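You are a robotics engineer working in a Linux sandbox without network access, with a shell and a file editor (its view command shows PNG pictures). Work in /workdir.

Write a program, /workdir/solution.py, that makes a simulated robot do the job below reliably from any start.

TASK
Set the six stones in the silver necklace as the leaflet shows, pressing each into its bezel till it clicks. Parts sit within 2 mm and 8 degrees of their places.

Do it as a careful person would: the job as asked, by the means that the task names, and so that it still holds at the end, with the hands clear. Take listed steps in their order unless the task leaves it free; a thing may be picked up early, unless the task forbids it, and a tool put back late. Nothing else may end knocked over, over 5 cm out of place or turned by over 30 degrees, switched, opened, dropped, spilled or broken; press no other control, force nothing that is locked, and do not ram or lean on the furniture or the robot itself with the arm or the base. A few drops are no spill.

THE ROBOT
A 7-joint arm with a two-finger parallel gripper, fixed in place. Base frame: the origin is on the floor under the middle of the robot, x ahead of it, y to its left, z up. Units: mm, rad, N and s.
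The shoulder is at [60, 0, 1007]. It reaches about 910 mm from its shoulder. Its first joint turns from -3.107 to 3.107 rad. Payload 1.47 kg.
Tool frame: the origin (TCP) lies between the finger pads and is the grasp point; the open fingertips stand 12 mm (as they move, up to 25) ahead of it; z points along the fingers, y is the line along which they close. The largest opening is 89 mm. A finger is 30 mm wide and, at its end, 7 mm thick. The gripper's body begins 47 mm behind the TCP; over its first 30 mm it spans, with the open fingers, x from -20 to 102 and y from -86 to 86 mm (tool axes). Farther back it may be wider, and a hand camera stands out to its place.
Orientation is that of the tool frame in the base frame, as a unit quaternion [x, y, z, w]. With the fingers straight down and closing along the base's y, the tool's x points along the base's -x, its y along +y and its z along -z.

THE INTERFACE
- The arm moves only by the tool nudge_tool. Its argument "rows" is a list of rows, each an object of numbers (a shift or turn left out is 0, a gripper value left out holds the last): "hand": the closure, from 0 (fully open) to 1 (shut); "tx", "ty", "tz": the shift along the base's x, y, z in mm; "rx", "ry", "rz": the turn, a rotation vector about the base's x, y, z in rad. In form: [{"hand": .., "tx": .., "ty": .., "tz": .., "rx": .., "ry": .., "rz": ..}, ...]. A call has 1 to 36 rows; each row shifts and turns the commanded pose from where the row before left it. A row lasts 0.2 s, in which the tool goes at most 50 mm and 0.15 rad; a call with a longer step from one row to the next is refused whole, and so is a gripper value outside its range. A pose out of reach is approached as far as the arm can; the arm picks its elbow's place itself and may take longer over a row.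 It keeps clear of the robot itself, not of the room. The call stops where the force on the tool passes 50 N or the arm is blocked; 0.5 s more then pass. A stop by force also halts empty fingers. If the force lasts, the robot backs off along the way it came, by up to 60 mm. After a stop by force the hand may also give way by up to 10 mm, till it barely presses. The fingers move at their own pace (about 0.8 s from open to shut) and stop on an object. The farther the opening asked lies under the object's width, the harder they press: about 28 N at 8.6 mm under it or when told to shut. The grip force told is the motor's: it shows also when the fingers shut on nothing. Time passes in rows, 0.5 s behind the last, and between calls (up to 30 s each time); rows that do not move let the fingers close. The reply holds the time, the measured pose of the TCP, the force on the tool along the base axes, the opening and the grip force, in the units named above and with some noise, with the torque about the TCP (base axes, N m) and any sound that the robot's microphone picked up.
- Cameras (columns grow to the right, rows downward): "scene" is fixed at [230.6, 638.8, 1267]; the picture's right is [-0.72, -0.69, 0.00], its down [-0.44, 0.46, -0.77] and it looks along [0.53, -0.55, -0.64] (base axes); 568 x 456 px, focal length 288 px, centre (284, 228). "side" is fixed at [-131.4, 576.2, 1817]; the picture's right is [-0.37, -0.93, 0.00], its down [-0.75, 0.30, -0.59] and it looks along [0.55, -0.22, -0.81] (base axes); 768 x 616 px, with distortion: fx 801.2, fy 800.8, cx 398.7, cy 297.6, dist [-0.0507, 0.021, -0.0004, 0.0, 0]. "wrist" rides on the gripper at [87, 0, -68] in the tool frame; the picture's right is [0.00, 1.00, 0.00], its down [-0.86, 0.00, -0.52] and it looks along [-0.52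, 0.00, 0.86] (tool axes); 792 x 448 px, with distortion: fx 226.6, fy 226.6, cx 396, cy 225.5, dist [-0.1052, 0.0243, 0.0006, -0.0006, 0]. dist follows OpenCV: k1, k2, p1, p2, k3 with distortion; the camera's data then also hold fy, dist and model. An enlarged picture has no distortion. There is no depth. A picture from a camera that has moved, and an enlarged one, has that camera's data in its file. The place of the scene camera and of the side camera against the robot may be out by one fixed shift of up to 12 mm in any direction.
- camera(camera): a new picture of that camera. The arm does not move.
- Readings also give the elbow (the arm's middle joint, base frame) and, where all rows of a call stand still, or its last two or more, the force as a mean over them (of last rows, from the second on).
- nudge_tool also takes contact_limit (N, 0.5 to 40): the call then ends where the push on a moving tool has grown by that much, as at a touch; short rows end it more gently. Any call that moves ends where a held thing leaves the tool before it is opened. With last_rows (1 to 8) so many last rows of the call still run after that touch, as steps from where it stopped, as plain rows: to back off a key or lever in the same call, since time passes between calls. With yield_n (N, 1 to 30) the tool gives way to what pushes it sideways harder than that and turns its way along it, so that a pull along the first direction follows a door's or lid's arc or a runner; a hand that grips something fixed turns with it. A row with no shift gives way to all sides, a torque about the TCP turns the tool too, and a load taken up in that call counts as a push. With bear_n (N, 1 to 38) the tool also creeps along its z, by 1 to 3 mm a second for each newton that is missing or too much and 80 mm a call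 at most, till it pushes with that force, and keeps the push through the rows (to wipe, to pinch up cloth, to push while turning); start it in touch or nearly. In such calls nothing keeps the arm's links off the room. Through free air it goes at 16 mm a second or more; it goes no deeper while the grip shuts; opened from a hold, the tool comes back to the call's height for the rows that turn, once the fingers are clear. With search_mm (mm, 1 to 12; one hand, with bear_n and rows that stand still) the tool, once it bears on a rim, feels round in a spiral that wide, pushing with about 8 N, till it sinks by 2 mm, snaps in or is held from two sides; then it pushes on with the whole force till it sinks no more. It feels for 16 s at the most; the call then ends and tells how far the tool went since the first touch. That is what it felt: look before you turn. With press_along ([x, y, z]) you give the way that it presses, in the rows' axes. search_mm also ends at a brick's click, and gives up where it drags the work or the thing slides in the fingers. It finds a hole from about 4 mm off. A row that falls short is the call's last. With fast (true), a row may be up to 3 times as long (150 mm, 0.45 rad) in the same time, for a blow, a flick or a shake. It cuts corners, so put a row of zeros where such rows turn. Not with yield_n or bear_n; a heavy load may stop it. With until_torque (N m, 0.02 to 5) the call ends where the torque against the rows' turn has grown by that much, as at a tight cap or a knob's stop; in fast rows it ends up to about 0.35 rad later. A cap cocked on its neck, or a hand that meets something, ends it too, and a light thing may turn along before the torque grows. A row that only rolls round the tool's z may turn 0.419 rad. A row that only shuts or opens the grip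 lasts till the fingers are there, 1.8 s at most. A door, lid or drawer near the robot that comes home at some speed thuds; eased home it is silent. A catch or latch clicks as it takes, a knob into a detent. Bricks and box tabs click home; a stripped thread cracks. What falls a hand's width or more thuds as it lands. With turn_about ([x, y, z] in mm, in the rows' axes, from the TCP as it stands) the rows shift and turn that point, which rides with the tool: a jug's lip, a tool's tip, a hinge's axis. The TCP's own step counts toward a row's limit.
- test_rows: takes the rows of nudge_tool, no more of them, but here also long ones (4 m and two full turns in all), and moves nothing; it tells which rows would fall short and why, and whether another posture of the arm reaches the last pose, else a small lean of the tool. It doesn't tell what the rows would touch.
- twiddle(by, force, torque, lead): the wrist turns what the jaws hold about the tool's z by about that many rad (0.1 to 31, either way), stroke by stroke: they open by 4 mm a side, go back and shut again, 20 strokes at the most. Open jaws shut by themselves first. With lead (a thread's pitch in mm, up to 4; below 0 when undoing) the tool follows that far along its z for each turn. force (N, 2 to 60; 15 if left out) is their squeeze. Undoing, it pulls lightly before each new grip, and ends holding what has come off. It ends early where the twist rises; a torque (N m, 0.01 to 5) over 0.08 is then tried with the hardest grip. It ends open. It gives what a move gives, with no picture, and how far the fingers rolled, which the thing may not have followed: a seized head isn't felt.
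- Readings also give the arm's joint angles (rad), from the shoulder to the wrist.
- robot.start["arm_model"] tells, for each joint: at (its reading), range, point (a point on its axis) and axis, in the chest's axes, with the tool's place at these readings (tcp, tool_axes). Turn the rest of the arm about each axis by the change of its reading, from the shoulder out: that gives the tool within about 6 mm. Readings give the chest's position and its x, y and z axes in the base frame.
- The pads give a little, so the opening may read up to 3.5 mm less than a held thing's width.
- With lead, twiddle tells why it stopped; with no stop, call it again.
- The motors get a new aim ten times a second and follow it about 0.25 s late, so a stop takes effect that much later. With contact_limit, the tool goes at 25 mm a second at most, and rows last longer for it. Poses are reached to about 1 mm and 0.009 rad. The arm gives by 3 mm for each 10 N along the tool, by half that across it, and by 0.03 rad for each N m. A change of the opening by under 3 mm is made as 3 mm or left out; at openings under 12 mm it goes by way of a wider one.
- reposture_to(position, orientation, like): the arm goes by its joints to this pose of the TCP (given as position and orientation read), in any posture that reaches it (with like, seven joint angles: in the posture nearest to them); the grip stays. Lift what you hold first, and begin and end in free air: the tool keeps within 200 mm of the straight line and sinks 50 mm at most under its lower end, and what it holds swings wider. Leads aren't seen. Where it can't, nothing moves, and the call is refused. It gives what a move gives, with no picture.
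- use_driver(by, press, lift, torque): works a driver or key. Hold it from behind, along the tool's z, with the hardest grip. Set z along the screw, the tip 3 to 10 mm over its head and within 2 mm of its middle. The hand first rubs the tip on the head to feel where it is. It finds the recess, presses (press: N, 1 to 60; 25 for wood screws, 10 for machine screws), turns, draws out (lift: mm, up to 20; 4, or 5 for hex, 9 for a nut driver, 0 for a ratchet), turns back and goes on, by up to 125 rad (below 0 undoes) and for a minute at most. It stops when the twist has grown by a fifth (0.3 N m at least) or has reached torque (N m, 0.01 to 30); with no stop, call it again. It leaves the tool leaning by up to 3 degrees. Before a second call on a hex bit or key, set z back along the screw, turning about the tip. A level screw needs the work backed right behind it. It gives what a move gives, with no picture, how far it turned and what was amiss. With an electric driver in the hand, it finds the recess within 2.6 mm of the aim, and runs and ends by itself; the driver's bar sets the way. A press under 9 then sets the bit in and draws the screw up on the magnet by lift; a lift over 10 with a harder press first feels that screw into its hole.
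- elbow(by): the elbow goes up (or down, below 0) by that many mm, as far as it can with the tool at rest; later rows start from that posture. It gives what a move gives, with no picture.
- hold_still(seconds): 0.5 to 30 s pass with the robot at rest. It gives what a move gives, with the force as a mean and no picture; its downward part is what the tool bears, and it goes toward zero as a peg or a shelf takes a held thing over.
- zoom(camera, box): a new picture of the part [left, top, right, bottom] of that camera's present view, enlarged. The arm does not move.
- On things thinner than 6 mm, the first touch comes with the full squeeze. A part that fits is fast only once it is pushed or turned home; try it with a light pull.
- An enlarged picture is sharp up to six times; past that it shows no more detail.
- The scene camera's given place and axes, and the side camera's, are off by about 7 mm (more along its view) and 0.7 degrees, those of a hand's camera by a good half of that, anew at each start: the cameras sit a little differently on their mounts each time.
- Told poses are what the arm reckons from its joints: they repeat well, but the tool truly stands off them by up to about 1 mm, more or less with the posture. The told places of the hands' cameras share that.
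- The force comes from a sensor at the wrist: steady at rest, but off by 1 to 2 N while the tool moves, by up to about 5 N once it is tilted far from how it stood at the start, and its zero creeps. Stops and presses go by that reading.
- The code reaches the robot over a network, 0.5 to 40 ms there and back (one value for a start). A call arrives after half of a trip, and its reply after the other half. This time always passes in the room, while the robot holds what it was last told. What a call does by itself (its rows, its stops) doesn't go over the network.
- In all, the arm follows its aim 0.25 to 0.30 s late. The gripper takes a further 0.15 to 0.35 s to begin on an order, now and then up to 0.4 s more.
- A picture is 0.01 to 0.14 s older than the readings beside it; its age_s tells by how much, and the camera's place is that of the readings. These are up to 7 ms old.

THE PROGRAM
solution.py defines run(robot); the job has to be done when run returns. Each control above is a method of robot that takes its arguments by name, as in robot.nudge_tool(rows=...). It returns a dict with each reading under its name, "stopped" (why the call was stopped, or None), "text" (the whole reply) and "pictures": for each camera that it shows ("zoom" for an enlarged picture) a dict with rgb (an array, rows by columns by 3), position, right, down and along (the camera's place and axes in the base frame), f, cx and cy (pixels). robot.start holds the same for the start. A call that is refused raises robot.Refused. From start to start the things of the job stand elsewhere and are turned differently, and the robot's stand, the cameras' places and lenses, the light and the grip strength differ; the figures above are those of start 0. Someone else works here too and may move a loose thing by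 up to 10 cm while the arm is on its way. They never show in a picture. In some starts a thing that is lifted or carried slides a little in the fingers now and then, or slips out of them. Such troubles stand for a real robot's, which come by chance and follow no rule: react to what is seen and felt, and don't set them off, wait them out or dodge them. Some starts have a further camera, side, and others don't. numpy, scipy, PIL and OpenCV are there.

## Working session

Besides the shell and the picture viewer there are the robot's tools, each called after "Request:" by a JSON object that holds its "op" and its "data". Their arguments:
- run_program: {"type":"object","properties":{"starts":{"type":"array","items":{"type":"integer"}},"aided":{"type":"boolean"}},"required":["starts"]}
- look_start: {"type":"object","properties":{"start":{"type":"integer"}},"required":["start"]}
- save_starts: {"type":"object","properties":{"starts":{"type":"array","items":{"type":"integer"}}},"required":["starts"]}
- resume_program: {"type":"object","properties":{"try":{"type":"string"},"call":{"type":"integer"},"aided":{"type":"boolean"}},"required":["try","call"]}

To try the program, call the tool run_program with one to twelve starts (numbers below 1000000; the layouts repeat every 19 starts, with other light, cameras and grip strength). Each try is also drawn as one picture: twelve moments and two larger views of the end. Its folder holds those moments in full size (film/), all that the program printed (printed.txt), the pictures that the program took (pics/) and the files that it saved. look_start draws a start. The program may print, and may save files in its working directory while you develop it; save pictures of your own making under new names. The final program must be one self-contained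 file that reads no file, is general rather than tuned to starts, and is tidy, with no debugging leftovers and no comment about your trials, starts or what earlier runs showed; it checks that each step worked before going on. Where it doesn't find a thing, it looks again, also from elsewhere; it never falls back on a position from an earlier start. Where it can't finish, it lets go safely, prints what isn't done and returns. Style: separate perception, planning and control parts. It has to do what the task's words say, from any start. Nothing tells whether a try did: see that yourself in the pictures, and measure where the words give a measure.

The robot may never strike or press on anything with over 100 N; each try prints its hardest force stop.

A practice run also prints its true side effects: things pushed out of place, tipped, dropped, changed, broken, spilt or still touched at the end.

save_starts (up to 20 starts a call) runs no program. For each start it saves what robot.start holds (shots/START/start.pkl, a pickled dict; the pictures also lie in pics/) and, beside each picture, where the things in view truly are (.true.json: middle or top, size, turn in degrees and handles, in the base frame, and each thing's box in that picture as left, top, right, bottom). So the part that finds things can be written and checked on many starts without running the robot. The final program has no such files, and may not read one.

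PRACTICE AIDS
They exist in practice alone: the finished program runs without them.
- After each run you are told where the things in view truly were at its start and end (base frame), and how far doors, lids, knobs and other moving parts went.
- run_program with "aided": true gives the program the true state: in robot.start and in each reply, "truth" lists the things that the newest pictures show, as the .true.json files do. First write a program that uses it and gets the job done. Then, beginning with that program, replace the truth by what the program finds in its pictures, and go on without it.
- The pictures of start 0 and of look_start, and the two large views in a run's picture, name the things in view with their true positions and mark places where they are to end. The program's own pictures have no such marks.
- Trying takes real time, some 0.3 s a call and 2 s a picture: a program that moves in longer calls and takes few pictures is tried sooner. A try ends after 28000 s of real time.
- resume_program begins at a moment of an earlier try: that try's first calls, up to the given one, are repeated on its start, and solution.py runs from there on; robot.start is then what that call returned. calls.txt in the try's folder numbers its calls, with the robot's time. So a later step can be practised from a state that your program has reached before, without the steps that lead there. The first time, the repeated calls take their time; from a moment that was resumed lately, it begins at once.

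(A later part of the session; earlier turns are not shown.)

```bash
cd /workdir && cat src/a_models.py
```

```text
"""Sets six stones into the bezels of a necklace, in the leaflet's order.

The file has five parts: the shapes of the things, perception, planning,
control, and the job that ties them together. Units are mm, rad, N and s.
"""
import itertools
from dataclasses import dataclass, field
from functools import cached_property

import cv2
import numpy as np
from scipy import ndimage
from scipy.optimize import least_squares
from scipy.spatial.transform import Rotation

UP = np.array([0.0, 0.0, 1.0])
DEG = np.pi / 180


def unit(v):
    return v / np.linalg.norm(v, axis=-1, keepdims=True)


def wrap(angle):
    return (angle + np.pi) % (2 * np.pi) - np.pi


def heading(v):
    return np.arctan2(v[1], v[0])


def level(angle):
    """The level unit vector with that heading."""
    return np.array([np.cos(angle), np.sin(angle), 0.0])


def turn(rotvec):
    return Rotation.from_rotvec(rotvec).as_matrix()


def rotvec_of(matrix):
    return Rotation.from_matrix(matrix).as_rotvec()


def angle_between(a, b):
    return np.arccos(np.clip(unit(a) @ unit(b), -1.0, 1.0))


def at_height(xy, z):
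    xy = np.asarray(xy, float)[..., :2]
    return np.concatenate([xy, np.full(xy.shape[:-1] + (1,), float(z))], -1)


@dataclass
class Pose:
    """A frame: its origin and its axes (as columns) in the parent frame."""
    p: np.ndarray
    R: np.ndarray

    def apply(self, points):
        return points @ self.R.T + self.p

    def local(self, points):
        return (points - self.p) @ self.R

    def inverse(self):
        return Pose(-self.p @ self.R, self.R.T)

    def shifted(self, by):
        return Pose(self.p + by, self.R)

    def __matmul__(self, other):
        return Pose(self.apply(other.p), self.R @ other.R)


def flat_pose(x, y, z, yaw):
    return Pose(np.array([x, y, z], float), turn(UP * yaw))


# ======================================================================
# Shapes of the things
# ======================================================================

MAT_HALF = (87.0, 73.0)      # the maroon mat; its middle is the block's origin
MAT_CORNER = 14.5
MAT_HEIGHT = 22.0            # over the table
BLOCK_HALF = (95.0, 80.0)
PLATE_TOP = 2.0              # this and the next two are heights over the mat
RIM_TOP = 6.0
LOOSE_BACK = 2.6             # the back of a stone that lies in its bezel, not yet pressed
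CLICK_DEPTH = 1.2            # how far it sinks as it clicks
PAD_HALF = (57.5, 85.0)
PAD_FACE_HALF = (54.5, 82.0)
PAD_HEIGHT = 10.0
STONE_HEIGHT = 13.0
STONE_WALL = 8.0             # height of the straight wall under the dome


def rounded_rectangle(half, corner, count=24):
    """Points round a rectangle, and their outward normals."""
    a, b = half[0] - corner, half[1] - corner
    points, normals = [], []
    for t in np.linspace(-0.95, 0.95, count):
        for s in (1, -1):
            points += [(t * a, s * half[1]), (s * half[0], t * b)]
            normals += [(0, s), (s, 0)]
    return np.array(points), np.array(normals, float)


def collar(angle, side):
    """A point of the collar plate; side is 1 at its outer and -1 at its inner edge."""
    radius = 85.0 + side * (17.87 - 12.6 * angle ** 2 + 2.3 * angle ** 4)
    return np.stack([radius * np.sin(angle), 69.15 - radius * np.cos(angle)], -1)


def plate_edge():
    """Points on the edge of the silver plate, and their outward normals."""
    points, normals = [], []
    angles = np.linspace(-0.97, 0.97, 56)
    for side in (1, -1):
        use = angles[(np.abs(np.abs(angles) - 0.83) > 0.09) & ((np.abs(angles) > 0.06) | (side < 0))]
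        along = unit(collar(use + 1e-3, side) - collar(use, side))
        points.append(collar(use, side))
        normals.append(side * along[:, ::-1] * [1, -1])
    for end in (1.002, -1.002):
        points.append(collar(np.full(5, end), np.linspace(-0.8, 0.8, 5)))
        normals.append(np.tile(np.sign(end) * np.array([np.cos(end), np.sin(end)]), (5, 1)))
    return np.vstack(points), np.vstack(normals)


@dataclass(eq=False)
class Cut:
    """A kind of stone. Its frame is at the middle of its box, z through the dome."""
    name: str
    outline: np.ndarray      # the flat back, anticlockwise
    colour: tuple            # log(R/G), log(B/G) against the table's colour
    grip_angles: tuple       # directions across which its walls are parallel
    symmetry: int            # look-alike turns about z; 0 for a round stone

    @cached_property
    def vertices(self):
        dome, rise = np.linspace(0, 0.5 * np.pi, 6, endpoint=False), STONE_HEIGHT - STONE_WALL
        rings = [(1.0, 0.0)] + [(np.cos(t) ** 1.15, STONE_WALL + rise * np.sin(t) ** 1.15) for t in dome]
        points = [at_height(self.outline * scale, z) for scale, z in rings] + [[UP * STONE_HEIGHT]]
        return np.vstack(points) - UP * STONE_HEIGHT / 2

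    @cached_property
    def radius(self):
        return np.linalg.norm(self.outline, axis=1).max()

    def width(self, angle):
        return np.ptp(self.outline @ level(angle)[:2])


def make_cuts():
    t = np.linspace(0, 2 * np.pi, 32, endpoint=False)
    c, s = np.cos(t), np.sin(t)
    ring = np.stack([c, s], 1)
    cushion = ring * 11.0 / ((np.abs(c + s) ** 5 + np.abs(c - s) ** 5)[:, None] / 2) ** 0.2
    drop = np.stack([c * (1 - 0.33 * s), s], 1)
    drop *= np.array([10.0, 13.5]) / drop.max(0)
    return (Cut("blue oval", ring * [16.0, 11.5], (0.10, 0.80), (90 * DEG,), 2),
            Cut("red teardrop", drop, (1.15, 0.0), (0.0,), 1),
            Cut("green square", cushion, (-0.55, -0.27), (45 * DEG, 135 * DEG), 4),
            Cut("yellow round", ring * 8.0, (0.45, -0.90), tuple(np.arange(0, 180, 15) * DEG), 0))


OVAL, TEARDROP, SQUARE, ROUND = CUTS = make_cuts()


@dataclass(eq=False)
class Bezel:
    name: str
    cut: Cut
    place: tuple             # in the block's frame

    def seat(self, block):
        """Where the stone's frame is when it lies in the bezel, before it is pressed."""
        return block @ flat_pose(*self.place, LOOSE_BACK + STONE_HEIGHT / 2, 0.0)


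# In the order of the leaflet's steps.
BEZELS = (Bezel("middle", OVAL, (0.0, -15.9)),
          Bezel("pendant", TEARDROP, (0.0, -53.3)),
          Bezel("inner left", SQUARE, (-37.1, -7.3)),
          Bezel("inner right", SQUARE, (37.1, -7.3)),
          Bezel("outer left", ROUND, (-62.55, 11.4)),
          Bezel("outer right", ROUND, (62.55, 11.4)))


@dataclass(eq=False)
class Stone:
    cut: Cut
    pose: Pose
    misfit: float = 0.0      # how badly its outline matched the pictures
    doubtful: bool = False   # whether another way of lying matched nearly as well

    @property
    def tilt(self):
        return angle_between(self.pose.R[:, 2], UP)

    @property
    def points(self):
        return self.pose.apply(self.cut.vertices)

    def lies_in(self, bezel, block):
        """Whether it is down in that bezel, dome up. The rim hides too much to tell its tilt closely."""
        off = self.pose.p - bezel.seat(block).p
        return self.cut is bezel.cut and np.linalg.norm(off[:2]) < 2.5 and abs(off[2]) < 2.5 and self.tilt < 60 * DEG


FAR = 30.0                   # distances are not told apart beyond this


class Grid:
    """A square of cells on a level plane."""

    def __init__(self, middle, half, cell):
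        self.cell, self.corner = cell, np.asarray(middle[:2], float) - half
        steps = np.arange(0, 2 * half, cell)
        self.xy = self.corner + np.stack(np.meshgrid(steps, steps), -1)

    def fill(self, polygon):
        """The mask of the cells inside a polygon."""
        corners = np.rint((np.asarray(polygon)[:, :2] - self.corner) / self.cell * 16).astype(np.int32)
        return cv2.fillPoly(np.zeros(self.xy.shape[:2], np.uint8), [corners], 1, shift=4) > 0

    def outside(self, mask):
        """Each cell's distance from the mask's edge; below 0 within the mask."""
        away, within = (np.minimum(cv2.distanceTransform(m.astype(np.uint8), cv2.DIST_L2, cv2.DIST_MASK_PRECISE), 1e4)
                        for m in (~mask, mask))
        return np.where(mask, 0.5 - within, away - 0.5) * self.cell

    def read(self, field, points):
        at = (points[..., 1::-1] - self.corner[::-1]) / self.cell
        return ndimage.map_coordinates(field, at.reshape(-1, 2).T, order=1, mode="nearest").reshape(at.shape[:-1])


@dataclass
class Slab:
    """An upright prism: a level shape, as the distances from its edge in a frame on its top face."""
    top: Pose
    grid: Grid
    field: np.ndarray

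    @classmethod
    def of(cls, top, outline, grow=0.0, cell=0.5):
        grid = Grid((0, 0), np.abs(outline).max() + grow + FAR, cell)
        return cls(top, grid, grid.outside(grid.fill(outline)) - grow + cell / 2)

    def aside(self, points):
        return self.grid.read(self.field, self.top.local(points))

    def distance(self, points):
        aside, above = self.aside(points), points[..., 2] - self.top.p[2]
        return np.hypot(np.maximum(aside, 0), np.maximum(above, 0)) + np.minimum(np.maximum(aside, above), 0)


@dataclass
class Ground:
    """The table with things on it, each made of slabs."""
    table_z: float
    slabs: list

    def plus(self, slabs):
        return Ground(self.table_z, self.slabs + slabs)

    def distance(self, points, far=FAR):
        """How far the points are from anything solid; below 0 inside."""
        found = np.minimum(points[..., 2] - self.table_z, far)
        for slab in self.slabs:
            low = points[..., 2] < slab.top.p[2] + far
            found[low] = np.minimum(found[low], slab.distance(points[low]))
        return found

    def height(self, xy, margin=0.0):
        """The top of what stands at these places, or within a margin of them."""
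        points = at_height(xy, 0)
        return np.max([np.full(points.shape[:-1], self.table_z)]
                      + [np.where(s.aside(points) < margin, s.top.p[2], self.table_z) for s in self.slabs], 0)


def rectangle(half):
    return np.array([(1, 1), (-1, 1), (-1, -1), (1, -1)]) * np.asarray(half)


def block_slabs(block, filled):
    """The block with its plate, the rims of the bezels, and the stones in the filled ones."""
    angles = np.linspace(-1.0, 1.0, 40)
    slabs = [Slab.of(block, rectangle(BLOCK_HALF)),
             Slab.of(block.shifted(UP * PLATE_TOP), np.vstack([collar(angles, 1), collar(angles[::-1], -1)]))]
    for bezel in BEZELS:
        seat = block @ flat_pose(*bezel.place, 0.0, 0.0)
        rim = Slab.of(seat.shifted(UP * RIM_TOP), bezel.cut.outline, 1.35, cell=0.25)
        slabs.append(Slab(rim.top, rim.grid, np.abs(rim.field) - 0.85))
        if bezel in filled:
            back = LOOSE_BACK - CLICK_DEPTH
            slabs += [Slab.of(seat.shifted(UP * (back + height)), bezel.cut.outline * scale)
                      for height, scale in ((STONE_WALL + 1.5, 1.0), (STONE_HEIGHT, 0.8))]
    return slabs
```

```bash
cd /workdir && cat src/b_percept.py src/c_stones.py
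```

```text
# ======================================================================
# Perception
# ======================================================================

class View:
    """A picture with its camera. `mount` corrects the camera's told place."""

    def __init__(self, picture, mount=None):
        self.rgb = np.asarray(picture["rgb"])
        u, _, vt = np.linalg.svd(np.column_stack([picture[k] for k in ("right", "down", "along")]))
        self.told = Pose(np.array(picture["position"], float), u @ vt)
        self.focal = np.array([picture["f"], picture.get("fy", picture["f"])], float)
        self.centre = np.array([picture["cx"], picture["cy"]], float)
        self.dist = np.array(picture.get("dist", np.zeros(5)), float)
        self.remount(np.zeros(6) if mount is None else mount)

    def remount(self, mount):
        self.pose = self.told @ Pose(mount[:3], turn(mount[3:]))

    def project(self, points):
        v = self.pose.local(points)
        depth = np.where(v[..., 2] > 1.0, v[..., 2], np.nan)
        x, y = v[..., 0] / depth, v[..., 1] / depth
        k1, k2, p1, p2, k3 = self.dist
        r2 = x * x + y * y
        k = 1 + r2 * (k1 + r2 * (k2 + r2 * k3))
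        bent = np.stack([x * k + 2 * p1 * x * y + p2 * (r2 + 2 * x * x),
                         y * k + p1 * (r2 + 2 * y * y) + 2 * p2 * x * y], -1)
        return np.nan_to_num(self.centre + self.focal * bent, nan=-1e4)

    def on_plane(self, pixels, z):
        """Where the rays of these pixels meet the level plane at height z."""
        bent = ((pixels - self.centre) / self.focal).reshape(-1, 1, 2)
        xy = cv2.undistortPointsIter(bent, np.eye(3), self.dist, None, None, (cv2.TERM_CRITERIA_COUNT, 30, 0))
        rays = at_height(xy[:, 0], 1.0) @ self.pose.R.T
        return self.pose.p + rays * ((z - self.pose.p[2]) / np.minimum(rays[:, 2:], -1e-3))

    def sample(self, image, points, outside=np.nan):
        """The values of an image of this view at points in the room."""
        uv = np.clip(self.project(points), -1e4, 1e4).astype(np.float32)
        flat = uv.reshape(-1, uv.shape[-2], 2)
        values = cv2.remap(image, flat, None, cv2.INTER_LINEAR, borderValue=(outside,) * 4)
        return values.reshape(uv.shape[:-1] + image.shape[2:])

    @cached_property
    def smooth(self):
        return cv2.GaussianBlur(self.rgb.astype(np.float32), (0, 0), 0.7)

    @cached_property
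    def light(self):
        return self.smooth[..., 1] / max(np.median(self.smooth[..., 1]), 20.0)

    @cached_property
    def chroma(self):
        return chroma_of(self.smooth)


def chroma_of(rgb):
    """log(R/G) and log(B/G): the colour with the brightness taken out."""
    log = np.log(rgb + 4.0)
    return log[..., ::2] - log[..., 1:2]


def table_colour(views):
    """The chroma of the green table top, which all other colours are held against."""
    chroma = np.vstack([v.chroma[::3, ::3][v.light[::3, ::3] > 0.4] for v in views])
    green = chroma[(chroma.sum(1) < -0.24) & (np.abs(chroma[:, 0] - chroma[:, 1]) < 0.5)]
    return np.median(green, 0) if len(green) > 200 else np.array([-0.17, -0.25])


def disc(radius):
    return cv2.getStructuringElement(cv2.MORPH_ELLIPSE, (2 * radius + 1,) * 2)


def contours_of(mask):
    return list(cv2.findContours(mask, cv2.RETR_EXTERNAL, cv2.CHAIN_APPROX_NONE)[0])


def table_mask(view, tint):
    """The pixels that show the table top; dark things that mirror its green are left out."""
    off = view.chroma - tint
    greener = -off.sum(-1) / 2
    warmer = (off[..., 0] - off[..., 1]) / 2
    mask = (greener > 0.42 * tint.sum() / 2) & (greener < 0.16) & (np.abs(warmer) < 0.13)
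    around = cv2.morphologyEx(view.light, cv2.MORPH_CLOSE, disc(14))
    mask &= (view.light > 0.25) & (view.smooth[..., 0] < 245) & (view.light > 0.62 * np.minimum(around, 1.2))
    return cv2.morphologyEx(mask.astype(np.uint8), cv2.MORPH_OPEN, disc(3)) > 0


def likeness(chroma, tint, cut):
    """About 1 where the colour is the stone's, and 0 or less on the table, pad and fingers."""
    colour = np.array(cut.colour)
    off = chroma - tint
    along = off @ colour / (colour @ colour)
    aside = np.abs(off @ (colour[::-1] * [1, -1])) / (colour @ colour)
    return (along - 0.8 * aside).astype(np.float32)


# ---- The block and the pad -------------------------------------------

def block_guesses(view):
    """Rough poses of the block in one view, as (score, pose), best first."""
    angles = np.linspace(-0.9, 0.9, 25)
    silver = np.vstack([collar(angles, 0.0), [(0, -48), (0, -53), (0, -58)]])
    bare = np.vstack([collar(angles[4:-4], -2.4), collar(angles[2:9], 2.2), collar(angles[-9:-2], 2.2)])
    redness = view.chroma[..., 0] - table_colour([view])[0]
    guesses = []
    for limit in (0.3, 0.38, 0.46, 0.56):
        red = ((redness > limit) & (view.light < 1.1)).astype(np.uint8)
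        joined = cv2.morphologyEx(red, cv2.MORPH_CLOSE, np.ones((3, 3)))
        for contour in contours_of(joined):
            if cv2.contourArea(contour) < 250:
                continue
            below = view.pose.p[2] - 100.0
            flat = view.on_plane(contour[:, 0].astype(float), below)[:, :2].astype(np.float32)
            middle, (w, h), degrees = cv2.minAreaRect(flat)
            if min(w, h) < 1 or abs(max(w, h) / min(w, h) - MAT_HALF[0] / MAT_HALF[1]) > 0.15:
                continue
            scale = np.sqrt(4 * MAT_HALF[0] * MAT_HALF[1] / (w * h))
            centre = view.pose.p + scale * (at_height(middle, below) - view.pose.p)
            filled = cv2.contourArea(cv2.convexHull(flat)) / (w * h)
            for yaw in degrees * DEG + (w < h) * np.pi / 2 + np.array([0, np.pi]):
                pose = flat_pose(*centre, yaw)
                shares = [view.sample(red.astype(np.float32), pose.apply(at_height(xy, 0)), 0.5).mean()
                          for xy in (bare, silver)]
                guesses.append((filled * (shares[0] - shares[1]), pose))
    return sorted((g for g in guesses if g[0] > 0.55), key=lambda g: -g[0])


def falling_edges(view, image, points, normals, reach, least):
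    """Looks along each normal for the steepest fall of an image.

    Gives the indices of the points that have one, the pixel where it is, and the edge's normal there.
    """
    steps = np.linspace(-reach, reach, 61)
    step = steps[1] - steps[0]
    lines = points[:, None] + normals[:, None] * steps[:, None]
    fall = -ndimage.gaussian_filter1d(view.sample(image, lines), max(0.25, reach / 16) / step, order=1) / step
    seen = np.isfinite(fall).all(1)
    fall = np.nan_to_num(fall)
    best = fall.argmax(1)
    found = np.nonzero(seen & (fall.max(1) > least) & (best > 0) & (best < len(steps) - 1))[0]
    if not len(found):
        return found, np.zeros((0, 2)), np.zeros((0, 2))
    along = view.project(points[found] + np.cross(UP, normals[found])) - view.project(points[found])
    return found, view.project(lines[found, best[found]]), unit(along[:, ::-1] * [1, -1])


def fit_outlines(views, outlines, pose, reaches, mount=None, height_known=True):
    """Fits a level thing's x, y and yaw to the edges in the views.

    An outline is (points, normals, image of a view, least fall). A mount, if given, is fitted too.
    Gives the pose, the mount and the share of edges that fit.
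    """
    state = np.r_[pose.p, heading(pose.R[:, 0]), np.zeros(6) if mount is None else mount]
    free = [0, 1, 3] + ([] if height_known else [2]) + ([] if mount is None else list(range(4, 10)))
    start, spread = np.r_[state[:4], np.zeros(6)], np.array([1e3, 1e3, 1e3, 1e3, 3, 3, 5, 0.01, 0.01, 0.01])

    def place(values):
        state[free] = values
        for view in views if mount is not None else ():
            view.remount(state[4:])
        return flat_pose(*state[:4])

    def errors(values):
        at = place(values)
        pixels = [((view.project(at.apply(points)) - uv) * normal).sum(1) for view, points, uv, normal in matches]
        return np.concatenate(pixels + [(state - start) / spread])

    for reach in reaches:
        pose, matches = place(state[free]), []
        for view in views:
            for points, normals, image, least in outlines:
                found, uv, normal = falling_edges(view, image(view), pose.apply(points), normals @ pose.R.T,
                                                  reach, least)
                matches.append((view, points[found], uv, normal))
        fit = least_squares(errors, state[free], loss="cauchy", f_scale=max(0.4, reach / 5), x_scale="jac",
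                            max_nfev=25)
        pose = place(fit.x)
    share = (np.abs(fit.fun[:-len(state)]) < 1.0).sum() / (len(views) * sum(len(o[0]) for o in outlines))
    return pose, state[4:], share


def block_outlines():
    mat, plate = rounded_rectangle(MAT_HALF, MAT_CORNER), plate_edge()
    return [(at_height(mat[0], 0), at_height(mat[1], 0), lambda v: v.chroma[..., 0].copy(), 0.04),
            (at_height(plate[0], PLATE_TOP), at_height(plate[1], 0), lambda v: v.light, 0.1)]


def calibrate(views, block, height_known):
    """The block's pose and the hand camera's true mount, from views with the hand turned many ways."""
    mat, plate = block_outlines()
    block, mount, _ = fit_outlines(views, [mat], block, (14, 9, 5), np.zeros(6), height_known)
    return fit_outlines(views, [mat, plate], block, (4, 3, 1.5, 1.5), mount, height_known)


def fit_block(views, block, reaches=(5, 2, 1.2)):
    pose, _, share = fit_outlines(views, block_outlines(), block, reaches)
    return pose, share


def track_block(views, block):
    """The block's pose after it may have been moved, or None where the views do not show it."""
    best = fit_block(views, block)
    if best[1] < 0.3:
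        for view in views:
            for _, guess in block_guesses(view)[:1]:
                place = view.on_plane(view.project(guess.p[None]), block.p[2])[0]
                best = max(best, fit_block(views, Pose(place, guess.R), (9, 5, 2, 1.2)), key=lambda b: b[1])
    return best[0] if best[1] > 0.2 else None


def find_pad(views, tint, table_z, around):
    """The pose of the white pad's face, or None."""
    grid, z = Grid(around, 450, 2.0), table_z + PAD_HEIGHT
    pale = []
    for view in views:
        table = table_mask(view, tint)
        bright = view.light > 1.15 * np.median(view.light[table]) if table.any() else False
        white = (np.linalg.norm(view.chroma - tint - [0.24, 0.16], axis=-1) < 0.2) | (view.smooth.min(-1) > 215)
        pale.append((bright & white & ~table).astype(np.float32))
    layers = np.array([view.sample(image, at_height(grid.xy, z)) for view, image in zip(views, pale)])
    agreed = np.nansum(layers, 0) > 0.5 * np.maximum(np.isfinite(layers).sum(0), 2)
    agreed = cv2.morphologyEx(agreed.astype(np.uint8), cv2.MORPH_OPEN, np.ones((3, 3)))
    points, normals = rounded_rectangle(PAD_FACE_HALF, 3.0)
    outline = [(at_height(points, 0), at_height(normals, 0), lambda v: v.light, 0.15)]
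    best = (0.2, None)
    joined = cv2.morphologyEx(agreed, cv2.MORPH_CLOSE, disc(9))
    for contour in contours_of(agreed) + contours_of(joined):
        middle, (w, h), degrees = cv2.minAreaRect((grid.corner + contour[:, 0] * grid.cell).astype(np.float32))
        if np.abs(np.sort([w, h]) - 2 * np.array(PAD_FACE_HALF)).max() < 30:
            guess = flat_pose(*middle, z, degrees * DEG + (w > h) * np.pi / 2)
            pose, _, share = fit_outlines(views, outline, guess, (14, 6, 2.5))
            best = max(best, (share, pose), key=lambda b: b[0])
    return best[1]


# ---- The stones -------------------------------------------------------

class Silhouette:
    """The outline of a stone in one view, in mm on a plane that faces the camera."""
    HALF, CELL, COUNT = 27.0, 0.2, 64

    def __init__(self, view, tint, cut, near, ground):
        self.eye = view.pose.p
        self.range = np.linalg.norm(near - self.eye)
        sight = (near - self.eye) / self.range
        right = unit(np.cross(view.pose.R[:, 1], sight))
        self.axes = np.column_stack([right, np.cross(sight, right), sight])
        steps = np.arange(-self.HALF, self.HALF, self.CELL)
        plane = near + at_height(np.stack(np.meshgrid(steps, steps), -1), 0) @ self.axes.T
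        self.patch = view.sample(view.smooth, plane, 0.0)
        pad_z, rays = ground.table_z + PAD_HEIGHT, plane - self.eye
        behind = self.eye + rays * (pad_z - self.eye[2]) / rays[..., 2:]
        on_pad = np.abs(ground.height(behind, -6.0) - pad_z) < 1.0
        self.points = self.trace(self.segment(likeness(chroma_of(self.patch), tint, cut), on_pad, cut), cut)

    def segment(self, score, on_pad, cut):
        """The mask of what has the stone's colour. Against the pad even its pale, mirroring faces show."""
        def border(image):
            return np.concatenate([image[0], image[-1], image[:, 0], image[:, -1]])

        score = cv2.GaussianBlur(score, (0, 0), 1.0)
        mask = score > np.clip(np.percentile(border(score), 80) + 0.2, 0.33, 0.7)
        if on_pad.mean() > 0.1:
            mask |= on_pad & (score > np.percentile(score[on_pad], 40) + 0.22)
        if cut is ROUND:     # overexposure takes the colour out of a yellow stone, and turns the pad yellow
            red, green, blue = np.moveaxis(self.patch, -1, 0)
            palest = np.min(border(blue)[border(red) > 238], initial=300.0) - 25
            mask = np.where(on_pad, mask & (blue < 170), mask | (red > 247) & (blue < green - 12) & (blue < palest))
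        mask &= self.patch.max(-1) > 0
        return cv2.morphologyEx(mask.astype(np.uint8), cv2.MORPH_OPEN, np.ones((3, 3)))

    def trace(self, mask, cut):
        """Evenly spaced points round the patch of the mask that is nearest to the middle, or None."""
        middle = (self.HALF / self.CELL,) * 2
        contours = [c for c in contours_of(mask) if cv2.contourArea(c) * self.CELL ** 2 > 30]
        if not contours:
            return None
        contour = max(contours, key=lambda c: cv2.pointPolygonTest(c, middle, True))
        hull = cv2.convexHull(contour)
        if cv2.contourArea(hull) * self.CELL ** 2 < 1.1 * np.pi * cut.radius * (cut.radius + 2.0):
            contour = hull
        loop = np.vstack([contour[:, 0], contour[:1, 0]]) * self.CELL - self.HALF
        run = np.r_[0, np.cumsum(np.linalg.norm(np.diff(loop, axis=0), axis=1))]
        at = np.linspace(0, run[-1], self.COUNT, endpoint=False)
        return np.stack([np.interp(at, run, loop[:, 0]), np.interp(at, run, loop[:, 1])], 1)

    def gaps(self, cut, origins, axes, directions):
        """How far each outline point lies outside the stone, for many poses at once.

        Also gives the slope of that against a shift and a turn of the stone, and how far the point is to
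        be trusted: a stone's lower parts are dark and mirror the table, so there the outline falls short.
        """
        arms = np.einsum("hij,vj->hvi", axes, cut.vertices)
        seen = (arms + (origins - self.eye)[:, None]) @ self.axes
        angles = np.linspace(0, 2 * np.pi, directions, endpoint=False)
        normals = np.stack([np.cos(angles), np.sin(angles)])
        reach = (seen[..., :2] * (self.range / seen[..., 2:])).astype(np.float32) @ normals.astype(np.float32)
        outermost = reach.argmax(1)
        beyond = self.points @ normals - np.take_along_axis(reach, outermost[:, None], 1)
        facing, gap = beyond.argmax(2), beyond.max(2)
        outward = (normals.T @ self.axes[:, :2].T)[facing]
        arm = np.take_along_axis(arms, np.take_along_axis(outermost, facing, 1)[..., None], 1)
        trust = np.where(gap > 0, 1.5, np.interp(outward[..., 2], (-0.25, 0.0), (0.1, 1.0)))
        return gap, -np.concatenate([outward, np.cross(arm, outward)], -1), trust


def gaps_to_ground(ground, cut, origins, axes):
    """How far a stone in these poses floats over the ground, and the slope of that."""
    arms = np.einsum("hij,vj->hvi", axes, cut.vertices)
    distance = ground.distance(arms + origins[:, None], far=8.0)
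    near = np.exp(-(distance - distance.min(1, keepdims=True)) / 0.15)
    arm = np.einsum("hv,hvi->hi", near / near.sum(1, keepdims=True), arms)
    probes = ground.distance((origins + arm)[:, None] + 0.5 * np.vstack([np.eye(3), -np.eye(3)]))
    outward = probes[:, :3] - probes[:, 3:]
    return distance.min(1), np.concatenate([outward, np.cross(arm, outward)], -1)


def settle(cut, silhouettes, origins, axes, scales, ground=None, firmness=1.0, directions=96):
    """Moves each trial pose of a stone till it fits the silhouettes. Gives the poses and their misfits.

    With a ground the stone is drawn to rest on it; without, it keeps its height and tilt. Each view may
    show the stone a little displaced, since the camera's place is not known exactly.
    """
    def measure():
        parts = [s.gaps(cut, origins + offsets[:, i], axes, directions) for i, s in enumerate(silhouettes)]
        gap, slope, trust = (np.concatenate([part[i] for part in parts], 1) for i in range(3))
        slope = np.concatenate([slope] + [slope[..., :3] * (view == i)[:, None] for i in range(count)], -1)
        afloat, lift = np.zeros(len(axes)), np.zeros((len(axes), len(hold)))
        if ground is not None:
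            afloat, lift[:, :6] = (firmness * part for part in gaps_to_ground(ground, cut, origins, axes))
        return gap, slope, trust, afloat, lift

    count = len(silhouettes)
    view, offsets = np.repeat(np.arange(count), Silhouette.COUNT), np.zeros((len(axes), count, 3))
    hold = np.r_[(0.5, 0.5, 0.5, 12, 12, 12) if ground else (0.5, 0.5, 1e6, 1e8, 1e8, 12), np.full(3 * count, 2.0)]
    for scale in scales:
        gap, slope, trust, afloat, lift = measure()
        weighted = np.swapaxes(slope * (trust / (1 + (gap / scale) ** 2))[..., None], 1, 2)
        normal = weighted @ slope + 40 * lift[:, :, None] * lift[:, None] + np.diag(hold)
        pull = (weighted @ gap[..., None])[..., 0] + 40 * lift * afloat[:, None]
        pull[:, 6:] += hold[6:] * offsets.reshape(len(axes), -1)
        step = -np.linalg.solve(normal, pull[..., None])[..., 0]
        origins, axes = origins + step[:, :3], turn(step[:, 3:6]) @ axes
        offsets += step[:, 6:].reshape(offsets.shape)
    gap, _, trust, afloat, _ = measure()
    strain = 0.08 * afloat ** 2 + 0.02 * (offsets ** 2).sum(2).mean(1)
    return origins, axes, (trust * gap ** 2 / (gap ** 2 + 0.6 ** 2)).mean(1) + strain


def trial_axes(cut):
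    """Orientations that between them come near any way in which a stone can lie."""
    spins = {0: [0], 4: [0, 45], 2: [0, 60, 120], 1: range(0, 360, 60)}[cut.symmetry]
    leans = [(0, 0), (180, 0)] + [(tilt, way + tilt) for tilt in (45, 90, 135) for way in range(0, 360, 60)]
    return np.array([turn(level(way * DEG) * tilt * DEG) @ turn(UP * spin * DEG)
                     for tilt, way in leans for spin in spins])


def silhouettes_of(views, tint, cut, near, ground):
    return [s for s in (Silhouette(v, tint, cut, near, ground) for v in views) if s.points is not None]


def fit_stone(views, tint, cut, near, ground):
    """The stone near that place, however it lies; or None.

    On the block, with its rims and its chain, the views are trusted more than the ground's shape.
    """
    silhouettes = silhouettes_of(views, tint, cut, near, ground)
    if len(silhouettes) < 2:
        return None
    under = ground.height(near)
    firmness = 0.2 if under > ground.table_z + PAD_HEIGHT + 5 else 1.0
    axes = trial_axes(cut)
    origins, axes, misfit = settle(cut, silhouettes, np.tile(near, (len(axes), 1)), axes,
                                   (6, 4, 3, 2, 1.5, 1, 1, 0.7, 0.7), ground, firmness, directions=40)
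    keep = np.argsort(misfit)[:20]
    origins, axes, misfit = settle(cut, silhouettes, origins[keep], axes[keep],
                                   (0.7, 0.5, 0.5) + (0.35,) * 9, ground, firmness)
    best = misfit.argmin()
    unlike = axes[:, :, 2] @ axes[best, :, 2] < np.cos(35 * DEG)
    stone = Stone(cut, Pose(origins[best], axes[best]), misfit[best], (misfit[unlike] < 1.2 * misfit[best]).any())
    if firmness == 1.0 and stone.tilt < 15 * DEG and ground.height(stone.points, -1.0).max() < under + 0.5:
        flat = flat_pose(*stone.pose.p[:2], under + STONE_HEIGHT / 2, heading(stone.pose.R[:, 0]))
        origins, axes, _ = settle(cut, silhouettes, flat.p[None], flat.R[None], (1, 0.7, 0.5) + (0.35,) * 6)
        stone.pose = Pose(origins[0], axes[0])
    return stone


def stone_is_there(view, tint, stone, ground):
    """Whether a view shows the stone where it was measured. Glare may hide a part of it."""
    return any(np.percentile(s.gaps(stone.cut, stone.pose.p[None], stone.pose.R[None], 96)[0], 90) < 2.8
               for s in silhouettes_of([view], tint, stone.cut, stone.pose.p, ground))
```

```bash
cd /workdir && cat src/d_survey.py src/e_bench.py; cat dev.py; cat mk.sh lg.sh; cat t13.py
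```

```text
# ---- The whole table --------------------------------------------------

@dataclass(eq=False)
class Sighting:
    """A patch of a stone's colour and size."""
    cut: Cut
    place: np.ndarray
    score: float


def spot_stones(views, tint, ground, around, radius):
    """Places that look like a stone in most of the views that show them, the likeliest first."""
    grid = Grid(around, radius + 30, 2.0)
    points = at_height(grid.xy, 0) + UP * (ground.height(grid.xy)[..., None] + STONE_WALL)
    chromas = [view.sample(view.chroma, points) for view in views]
    washed_out = [view.sample(view.smooth, points, 0.0).min(-1) > 170 for view in views]
    sightings = []
    for cut in CUTS:
        reach = np.arange(-18, 19) * grid.cell
        radii = np.hypot(*np.meshgrid(reach, reach))
        core, ring = radii < 0.62 * cut.radius, np.abs(radii - cut.radius - 13) < 4
        scores = []
        for view, chroma, pale in zip(views, chromas, washed_out):
            like = np.nan_to_num(likeness(chroma, tint, cut)).clip(0, 0.8)
            _, patches, sizes, _ = cv2.connectedComponentsWithStats((like > 0.62).astype(np.uint8))
            large = (sizes[:, cv2.CC_STAT_AREA] * grid.cell ** 2 > 2600)[patches] & (patches > 0)
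            inner, outer = cv2.filter2D(like, -1, core / core.sum()), cv2.filter2D(like * ~pale, -1, ring / ring.sum())
            steep = unit(view.pose.p - points)[..., 2] > 0.55
            scores.append(np.where(np.isfinite(chroma[..., 0]) & steep, (inner - 1.3 * outer) * ~large, -9.0))
        scores = np.sort(scores, 0)[::-1]
        shown = (scores > -9).sum(0)
        kept = np.arange(len(views))[:, None, None] < np.maximum(np.ceil(0.75 * shown), min(len(views), 2))
        score = (scores.clip(0) * kept).sum(0) / kept.sum(0)
        peaks = (score > 0.33) & (score == cv2.dilate(score, (radii < 14).astype(np.uint8)))
        peaks &= np.linalg.norm(grid.xy - around[:2], axis=-1) < radius
        sightings += [Sighting(cut, place, value) for place, value in zip(points[peaks], score[peaks])]
    return sorted(sightings, key=lambda s: -s.score)


class Clutter:
    """What else stands on the table, found by where the views do not show its green top.

    Slim things, like the bottles, are carved down to their outline by the rays that pass them. Wide
    ones, like the tray and the leaflet, are taken to rise from their foot as steeply as an easel.
    """
    SLIM_HEIGHTS = (0, 7, 14, 22, 32, 44, 56, 68, 80, 92)
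    WIDE_HEIGHTS = (35, 60, 92, 130, 170, 220, 280, 350)
    STEEPEST = 2.8

    def __init__(self, grid, passed, ground):
        self.grid, self.passed, self.table_z = grid, passed, ground.table_z
        self.known = ground.height(grid.xy) > self.table_z
        shaded = [slab.aside(at_height(grid.xy, 0)) < 0.7 * (slab.top.p[2] - self.table_z) for slab in ground.slabs]
        self.floor = self.largest(np.any(shaded + [passed[0]], 0))
        self.table = self.hull(self.floor)
        gap = self.hull(self.table | (np.linalg.norm(grid.xy, axis=-1) < 330)) & ~self.table
        self.gap = grid.outside(grid.outside(gap) < -10) < 22
        self.wide = ~(self.floor | self.gap) & (grid.outside(grid.outside(~(self.floor | self.gap)) < -32) < 48)

    @classmethod
    def rays(cls, grid, views, tint, table_z):
        """For each height, the cells through which some view sees the table."""
        masks = [table_mask(view, tint).astype(np.float32) for view in views]
        return np.array([np.any([view.sample(mask, at_height(grid.xy, table_z + height), 0.0) > 0.8
                                 for view, mask in zip(views, masks)], 0) for height in cls.SLIM_HEIGHTS])

    def largest(self, mask):
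        labels, _ = ndimage.label(self.grid.outside(mask) < -4)
        return mask & (self.grid.outside(labels == 1 + np.bincount(labels.ravel())[1:].argmax()) < 12)

    def hull(self, mask):
        return self.grid.fill(cv2.convexHull(self.grid.xy[mask].astype(np.float32))[:, 0])

    def slabs(self, without=None):
        """The clutter as slabs, leaving out a stone that is about to be taken."""
        grid = self.grid
        lifted = np.zeros_like(self.known)
        if without is not None:
            footprint = cv2.convexHull(without.points[:, :2].astype(np.float32))[:, 0]
            lifted = grid.outside(grid.fill(footprint)) < 3.5
        slim = ~(self.floor | self.gap | self.wide | lifted)
        foot = (grid.outside(grid.outside(slim) < -2.5) < 6) & ~(lifted | self.known)
        waist = grid.outside(grid.outside(foot & ~self.passed[3] & ~self.passed[4]) < -2.5) < 7
        layers = [(12.0, ~self.table), (1e3, ~(self.table | self.gap))]
        layers += [(top, (foot if top < 25 else waist) & ~passed) for top, passed in zip(self.SLIM_HEIGHTS[1:], self.passed)]
        depth = -grid.outside(self.wide & ~lifted)
        layers += [(top, depth * self.STEEPEST > max(low - self.WIDE_HEIGHTS[0] / 2, 0))
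                   for low, top in zip((0,) + self.WIDE_HEIGHTS, self.WIDE_HEIGHTS)]
        return [Slab(flat_pose(0, 0, self.table_z + top, 0), grid, grid.outside(mask)) for top, mask in layers]


class Bench:
    """What is known of the table and the things on it."""

    def __init__(self, block, views):
        self.block, self.pad, self.filled, self.sightings = block, None, [], []
        self.tint = table_colour(views)
        self.grid, self.clutter = Grid(block.p, 560, 2.0), None

    @property
    def table_z(self):
        return self.block.p[2] - MAT_HEIGHT

    @property
    def middle(self):
        """The middle of the part of the table where the work is done."""
        return at_height(self.block.p if self.pad is None else (self.block.p + self.pad.p) / 2, self.table_z)

    @property
    def ground(self):
        pad = [] if self.pad is None else [Slab.of(Pose(at_height(self.pad.p, self.table_z + PAD_HEIGHT), self.pad.R),
                                                   rectangle(PAD_HALF))]
        return Ground(self.table_z, pad + block_slabs(self.block, self.filled))

    def update(self, views, around, radius):
        """Takes in new views. Within the radius they replace what was known."""
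        block = track_block(views, self.block)
        if block is not None and np.abs(self.block.apply(np.eye(3) * 80) - block.apply(np.eye(3) * 80)).max() > 1.5:
            self.block = block
        self.pad = find_pad(views, self.tint, self.table_z, self.middle) or self.pad
        ground = self.ground
        passed = Clutter.rays(self.grid, views, self.tint, self.table_z)
        if self.clutter is not None:
            passed |= self.clutter.passed & (np.linalg.norm(self.grid.xy - around[:2], axis=-1) > radius)
        self.clutter = Clutter(self.grid, passed, ground)
        kept = [s for s in self.sightings if np.linalg.norm((s.place - around)[:2]) > radius]
        self.sightings = [s for s in kept + spot_stones(views, self.tint, ground, around, radius) if self.is_loose(s.place)]

    def is_loose(self, place):
        """Whether a loose stone can be there: on the open table, and not in a bezel that is done."""
        on_table, in_wide = (self.grid.read(self.grid.outside(mask), place) for mask in (self.clutter.table, self.clutter.wide))
        return (on_table < 0 and in_wide > -14
                and all(np.linalg.norm((b.seat(self.block).p - place)[:2]) > b.cut.radius + 2 for b in self.filled))

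    def bezel_under(self, stone):
        return next((bezel for bezel in BEZELS if bezel not in self.filled and stone.lies_in(bezel, self.block)), None)

    def forget(self, place):
        self.sightings = [s for s in self.sightings if np.linalg.norm((s.place - place)[:2]) > 11]

    def obstacles(self, without=None):
        """The slabs of things that must not be touched, and of low ones, like other stones."""
        slabs, ground = self.clutter.slabs(without), self.ground
        tall, small = ([s for s in slabs if (s.top.p[2] > self.table_z + 25) == high] for high in (True, False))
        for sighting in self.sightings:
            if without is None or np.linalg.norm((sighting.place - without.pose.p)[:2]) > 11:
                top = flat_pose(*sighting.place[:2], ground.height(sighting.place) + STONE_HEIGHT + 2, 0.0)
                small.append(Slab.of(top, ROUND.outline / ROUND.radius * sighting.cut.radius, cell=1.0))
        return tall, small




# ---------------- development wrapper (not part of the final program) ----------------
import pickle, time, traceback, functools
np.set_printoptions(precision=2, suppress=True, linewidth=200)
DEV = dict(n=0, truth={}, log=[], t0=time.time(), c0=time.process_time(), pics=0, arm=None)
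def say(*a): print(f"[{DEV['n']:4d} {time.time()-DEV['t0']:4.0f}s]", *a)
class Tap:
    def __init__(s, r):
        s.r = r; s.Refused = r.Refused; s.start = r.start; s.keep('start', {}, r.start)
    def keep(s, name, kw, rep):
        DEV['log'].append((name, kw, {k: ({c: {a: b for a, b in p.items() if a != 'rgb'} for c, p in v.items()} if k == 'pictures' else v) for k, v in rep.items()}))
        if rep.get('truth') and rep.get('pictures'): DEV['truth'] = rep['truth']; DEV.setdefault('truths', []).append(rep['truth'])
        if rep.get('heard') or rep.get('stopped') and 'changed by as much' not in rep['stopped'] and 'it sank and bears' not in rep['stopped']: say('    ~', name, 'heard', rep.get('heard'), 'stop', (rep.get('stopped') or '')[:130])
    def __getattr__(s, name):
        def f(**kw):
            rep = getattr(s.r, name)(**kw); DEV['n'] += 1; DEV['pics'] += name in ('camera', 'zoom'); s.keep(name, kw, rep); return rep
        return f
def truth_near(name, p):
    for T in DEV.get('truths', [])[::-1][:4]:
        c = [t for t in T if t['name'].startswith(name)]
        if c:
            t = min(c, key=lambda t: np.linalg.norm(np.array(t['centre']) - p))
            if np.linalg.norm(np.array(t['centre']) - p) < 30: return f"| truth d={p - t['centre']} tilt {t['tilt']} yaw {t['yaw']}"
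    return ''
def fs(s): return f"({s[0]:.1f},{s[1]:.1f},{s[2]:.1f} spin {DEV['arm'].reach.spin(s)/DEG:.0f} pitch {s[4]/DEG:.0f})"
def hook(owner, name, show):
    old = owner[name] if isinstance(owner, dict) else getattr(owner, name)
    @functools.wraps(old)
    def new(*a, **k):
        c = time.process_time(); r = old(*a, **k)
        try: m = show(r, *a, **k)
        except Exception as e: m = 'LOGERR ' + repr(e)
        if m is not None: say(name, m, f'<{time.process_time()-c:.1f}>' if time.process_time()-c > 4 else '')
        return r
    if isinstance(owner, dict): owner[name] = new
    else: setattr(owner, name, new)
G = globals()
hook(G, 'calibrate', lambda r, *a, **k: f"{r[0].p} yaw {heading(r[0].R[:,0])/DEG:.2f} mount {r[1][:3]} {r[1][3:]/DEG} share {r[2]:.2f}")
hook(G, 'fit_block', lambda r, v, b, *a: f"n{len(v)} d={r[0].p-b.p} dyaw {wrap(heading(r[0].R[:,0])-heading(b.R[:,0]))/DEG:.2f} share {r[1]:.2f}" if len(v) == 1 or r[1] < 0.35 else None)
hook(G, 'fit_stone', lambda r, v, *a: f"n{len(v)} none" if r is None else f"n{len(v)} {r.cut.name} {r.pose.p} tilt {r.tilt/DEG:.0f} yaw {heading(r.pose.R[:,0])/DEG:.1f} misfit {r.misfit:.2f} lead {1 if r.doubtful else 9} " + truth_near(r.cut.name, r.pose.p))
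hook(G, 'stone_is_there', lambda r, *a: None if r else 'NO')
hook(Bench, 'update', lambda r, s, v, a, rad: f"n{len(v)} r{rad} pad {None if s.pad is None else s.pad.p[:2].round(0)} " + ' '.join(f"{x.cut.name[0]}({x.place[0]:.0f},{x.place[1]:.0f}){x.score:.2f}" for x in s.sightings))
def show_move(m, s, moves):
    if m is None: return 'NONE'
    t = angle_between(tool_axes(m.release) @ m.grip.held.pose.R[:, 2], UP) / DEG
    return f"cost {m.cost:.2f}/{m.crowding:.1f} grip {fs(m.grip.stance)} w {m.grip.width:.1f}/{m.grip.opening:.1f} held {m.grip.held.pose.p} -> {fs(m.release)} tilt {t:.0f} fall {(m.grip.held.points @ tool_axes(m.release)[2]).min() + fingers_below(m.release[4], m.grip.width):.1f}"
hook(Job, 'choose', show_move)
hook(Planner, 'turning_moves', lambda r, *a: f"{len(r)} costs {np.array([m.cost for m in r[:5]])}")
hook(Planner, 'setting_moves', lambda r, *a: f"{len(r)} costs {np.array([m.cost for m in r[:5]])}")
hook(Planner, 'route', lambda r, s, a, b, *k: f"NONE {fs(a)} -> {fs(b)}" if r is None else None)
hook(Planner, 'views_all_round', lambda r, s, t, h, sl, n, *a: f"only {len(r)}" if len(r) < n else None)
hook(Arm, 'can_follow', lambda r, s, p: None if r else f"NO {fs(p[0])} -> {fs(p[-1])} j {s.reading['joint angles']} " + DEV['log'][-1][2]['text'][:260].replace('\n', ' '))
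hook(Arm, 'lower', lambda r, s, z, *a: f"short {r:.2f} off {s.stance[:2]-z[:2]} {'STOP' if s.reading['stopped'] else ''}")
hook(Arm, 'grasp', lambda r, s, w: f"want {w:.1f} got {s.opening} force {s.reading['grip_force']} j {s.reading['joint angles']}")
hook(Arm, 'feel_for_hole', lambda r, s: f"at {fs(s.stance)} w {s.opening} " + str(s.reading['stopped'])[18:50])
hook(Arm, 'bear_down', lambda r, s, f: f"{f} z {s.pose.p[2]:.1f} F {s.reading['wrist_force']}")
hook(Job, 'hover_over', lambda r, s, g, b: f"{b.name} {None if r is None else fs(r)} w {s.arm.opening}")
hook(Job, 'press', lambda r, s, b, **k: f"{b.name} HOME={b in s.bench.filled} {k} =========")
hook(Job, 'push', lambda r, s, st, c: f"{r} crowding {c:.2f} now {fs(s.arm.stance)}")
hook(Arm, 'slide', lambda r, s, sh: f"{sh[:2]} at {fs(s.stance)} F {s.reading['wrist_force']}")
hook(Arm, 'tug', lambda r, s: f"{r} F {s.reading['wrist_force']}")
_recover = Job.recover
def _rec(s):
    e = __import__('sys').exc_info()[1]
    if not isinstance(e, Setback): traceback.print_exc(file=__import__('sys').stdout)
    return _recover(s)
Job.recover = _rec
_Arm_init = Arm.__init__
def _init(s, r): _Arm_init(s, r); DEV['arm'] = s
Arm.__init__ = _init
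_run = run
def run(robot):
    try: _run(Tap(robot))
    except Exception: traceback.print_exc(file=__import__('sys').stdout)
    say('END pics', DEV['pics'], 'cpu', round(time.process_time() - DEV['c0']), 'sim', DEV['arm'].reading['time_s'])
    pickle.dump(DEV['log'], open('calls.pkl', 'wb'))
    print(' ' * 2500)
#!/bin/bash
cd /workdir; cat src/*.py dev.py $1 > solution.py; python3 -m pyflakes solution.py 2>/dev/null | head; python3 -c "import ast;ast.parse(open('solution.py').read())"; wc -l solution.py
#!/bin/bash
# lg.sh RUN [width] [from] [to]
grep -v '^ *$' /workdir/runs/$1/printed.txt | grep -v 'changed by as much' | awk -v a=${3:-0} -v b=${4:-99999} '/^\[/{n=substr($0,2,4)+0} n>=a && n<=b' | sed -E 's/^\[ *([0-9]+) +[0-9]+s\]/\1/; s/ +/ /g; s/\[ /[/g; s/ j \[.*\]//' | cut -c1-${2:-170}
from t6 import *
import pickle,re
D={'polish bottle':(16,78),'rouge stick':(11,64),'dusting brush':(13.5,86)}
def case(name,call,st=None,cut=None):
    f=f'/tmp/case_{name}_{call}.pkl'
    if os.path.exists(f): 
        block,pad,passed,S,T,(ci,p,R)=pickle.load(open(f,'rb')); b=Bench.__new__(Bench); b.block=Pose(*block); b.pad=Pose(*pad); b.filled=[]; b.grid=Grid(passed[1],560,2.0)
        b.clutter=Clutter(b.grid,passed[0],b.ground); b.sightings=[Sighting(CUTS[c],p_,s) for c,p_,s in S]; return b,Stone(CUTS[ci],Pose(p,R)),T
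    r,b=bench_of(name,call)
    if st is None:
        m=re.search(r'\[ *%d +\d+s\] fit_stone n(\d) (\w+ \w+) \[(.*?)\]'%call,open(r.d+'/printed.txt').read()); st=fit_stone(r.views(call,'zoom',int(m[1])),b.tint,cut,np.array(m[3].split(),float),b.ground)
    T=[t for t in r.truth(call) if t['name'] in D]
    pickle.dump(((b.block.p,b.block.R),(b.pad.p,b.pad.R),(b.clutter.passed,b.grid.corner+560),[(CUTS.index(s.cut),s.place,s.score) for s in b.sightings],T,(CUTS.index(st.cut),st.pose.p,st.pose.R)),open(f,'wb'))
    return b,st,T
def true_of(T): return Ground(-1e4,[Slab.of(flat_pose(*t['centre'][:2],730+D[t['name']][1],0),ROUND.outline/8*D[t['name']][0]) for t in T])
if __name__=='__main__':
  for b,st,T in (case('018_start6',378,cut=SQUARE),case('016_start1',129,Stone(OVAL,flat_pose(818.7,199,736.25,96.3*DEG)))):
    P=Planner(RE,b,st); true=true_of(T); start=np.r_[st.pose.p+UP*150,0.5,0]; c=time.process_time()
    for a,z,k in itertools.islice(P.pushes(st,start),4):
        pts,room=P.body(np.linspace(a,z,5),hand_points(0,0)); print('push',fs(a),fs(z),round(k,2),true.distance(pts).min().round(1))
    print(time.process_time()-c)
```

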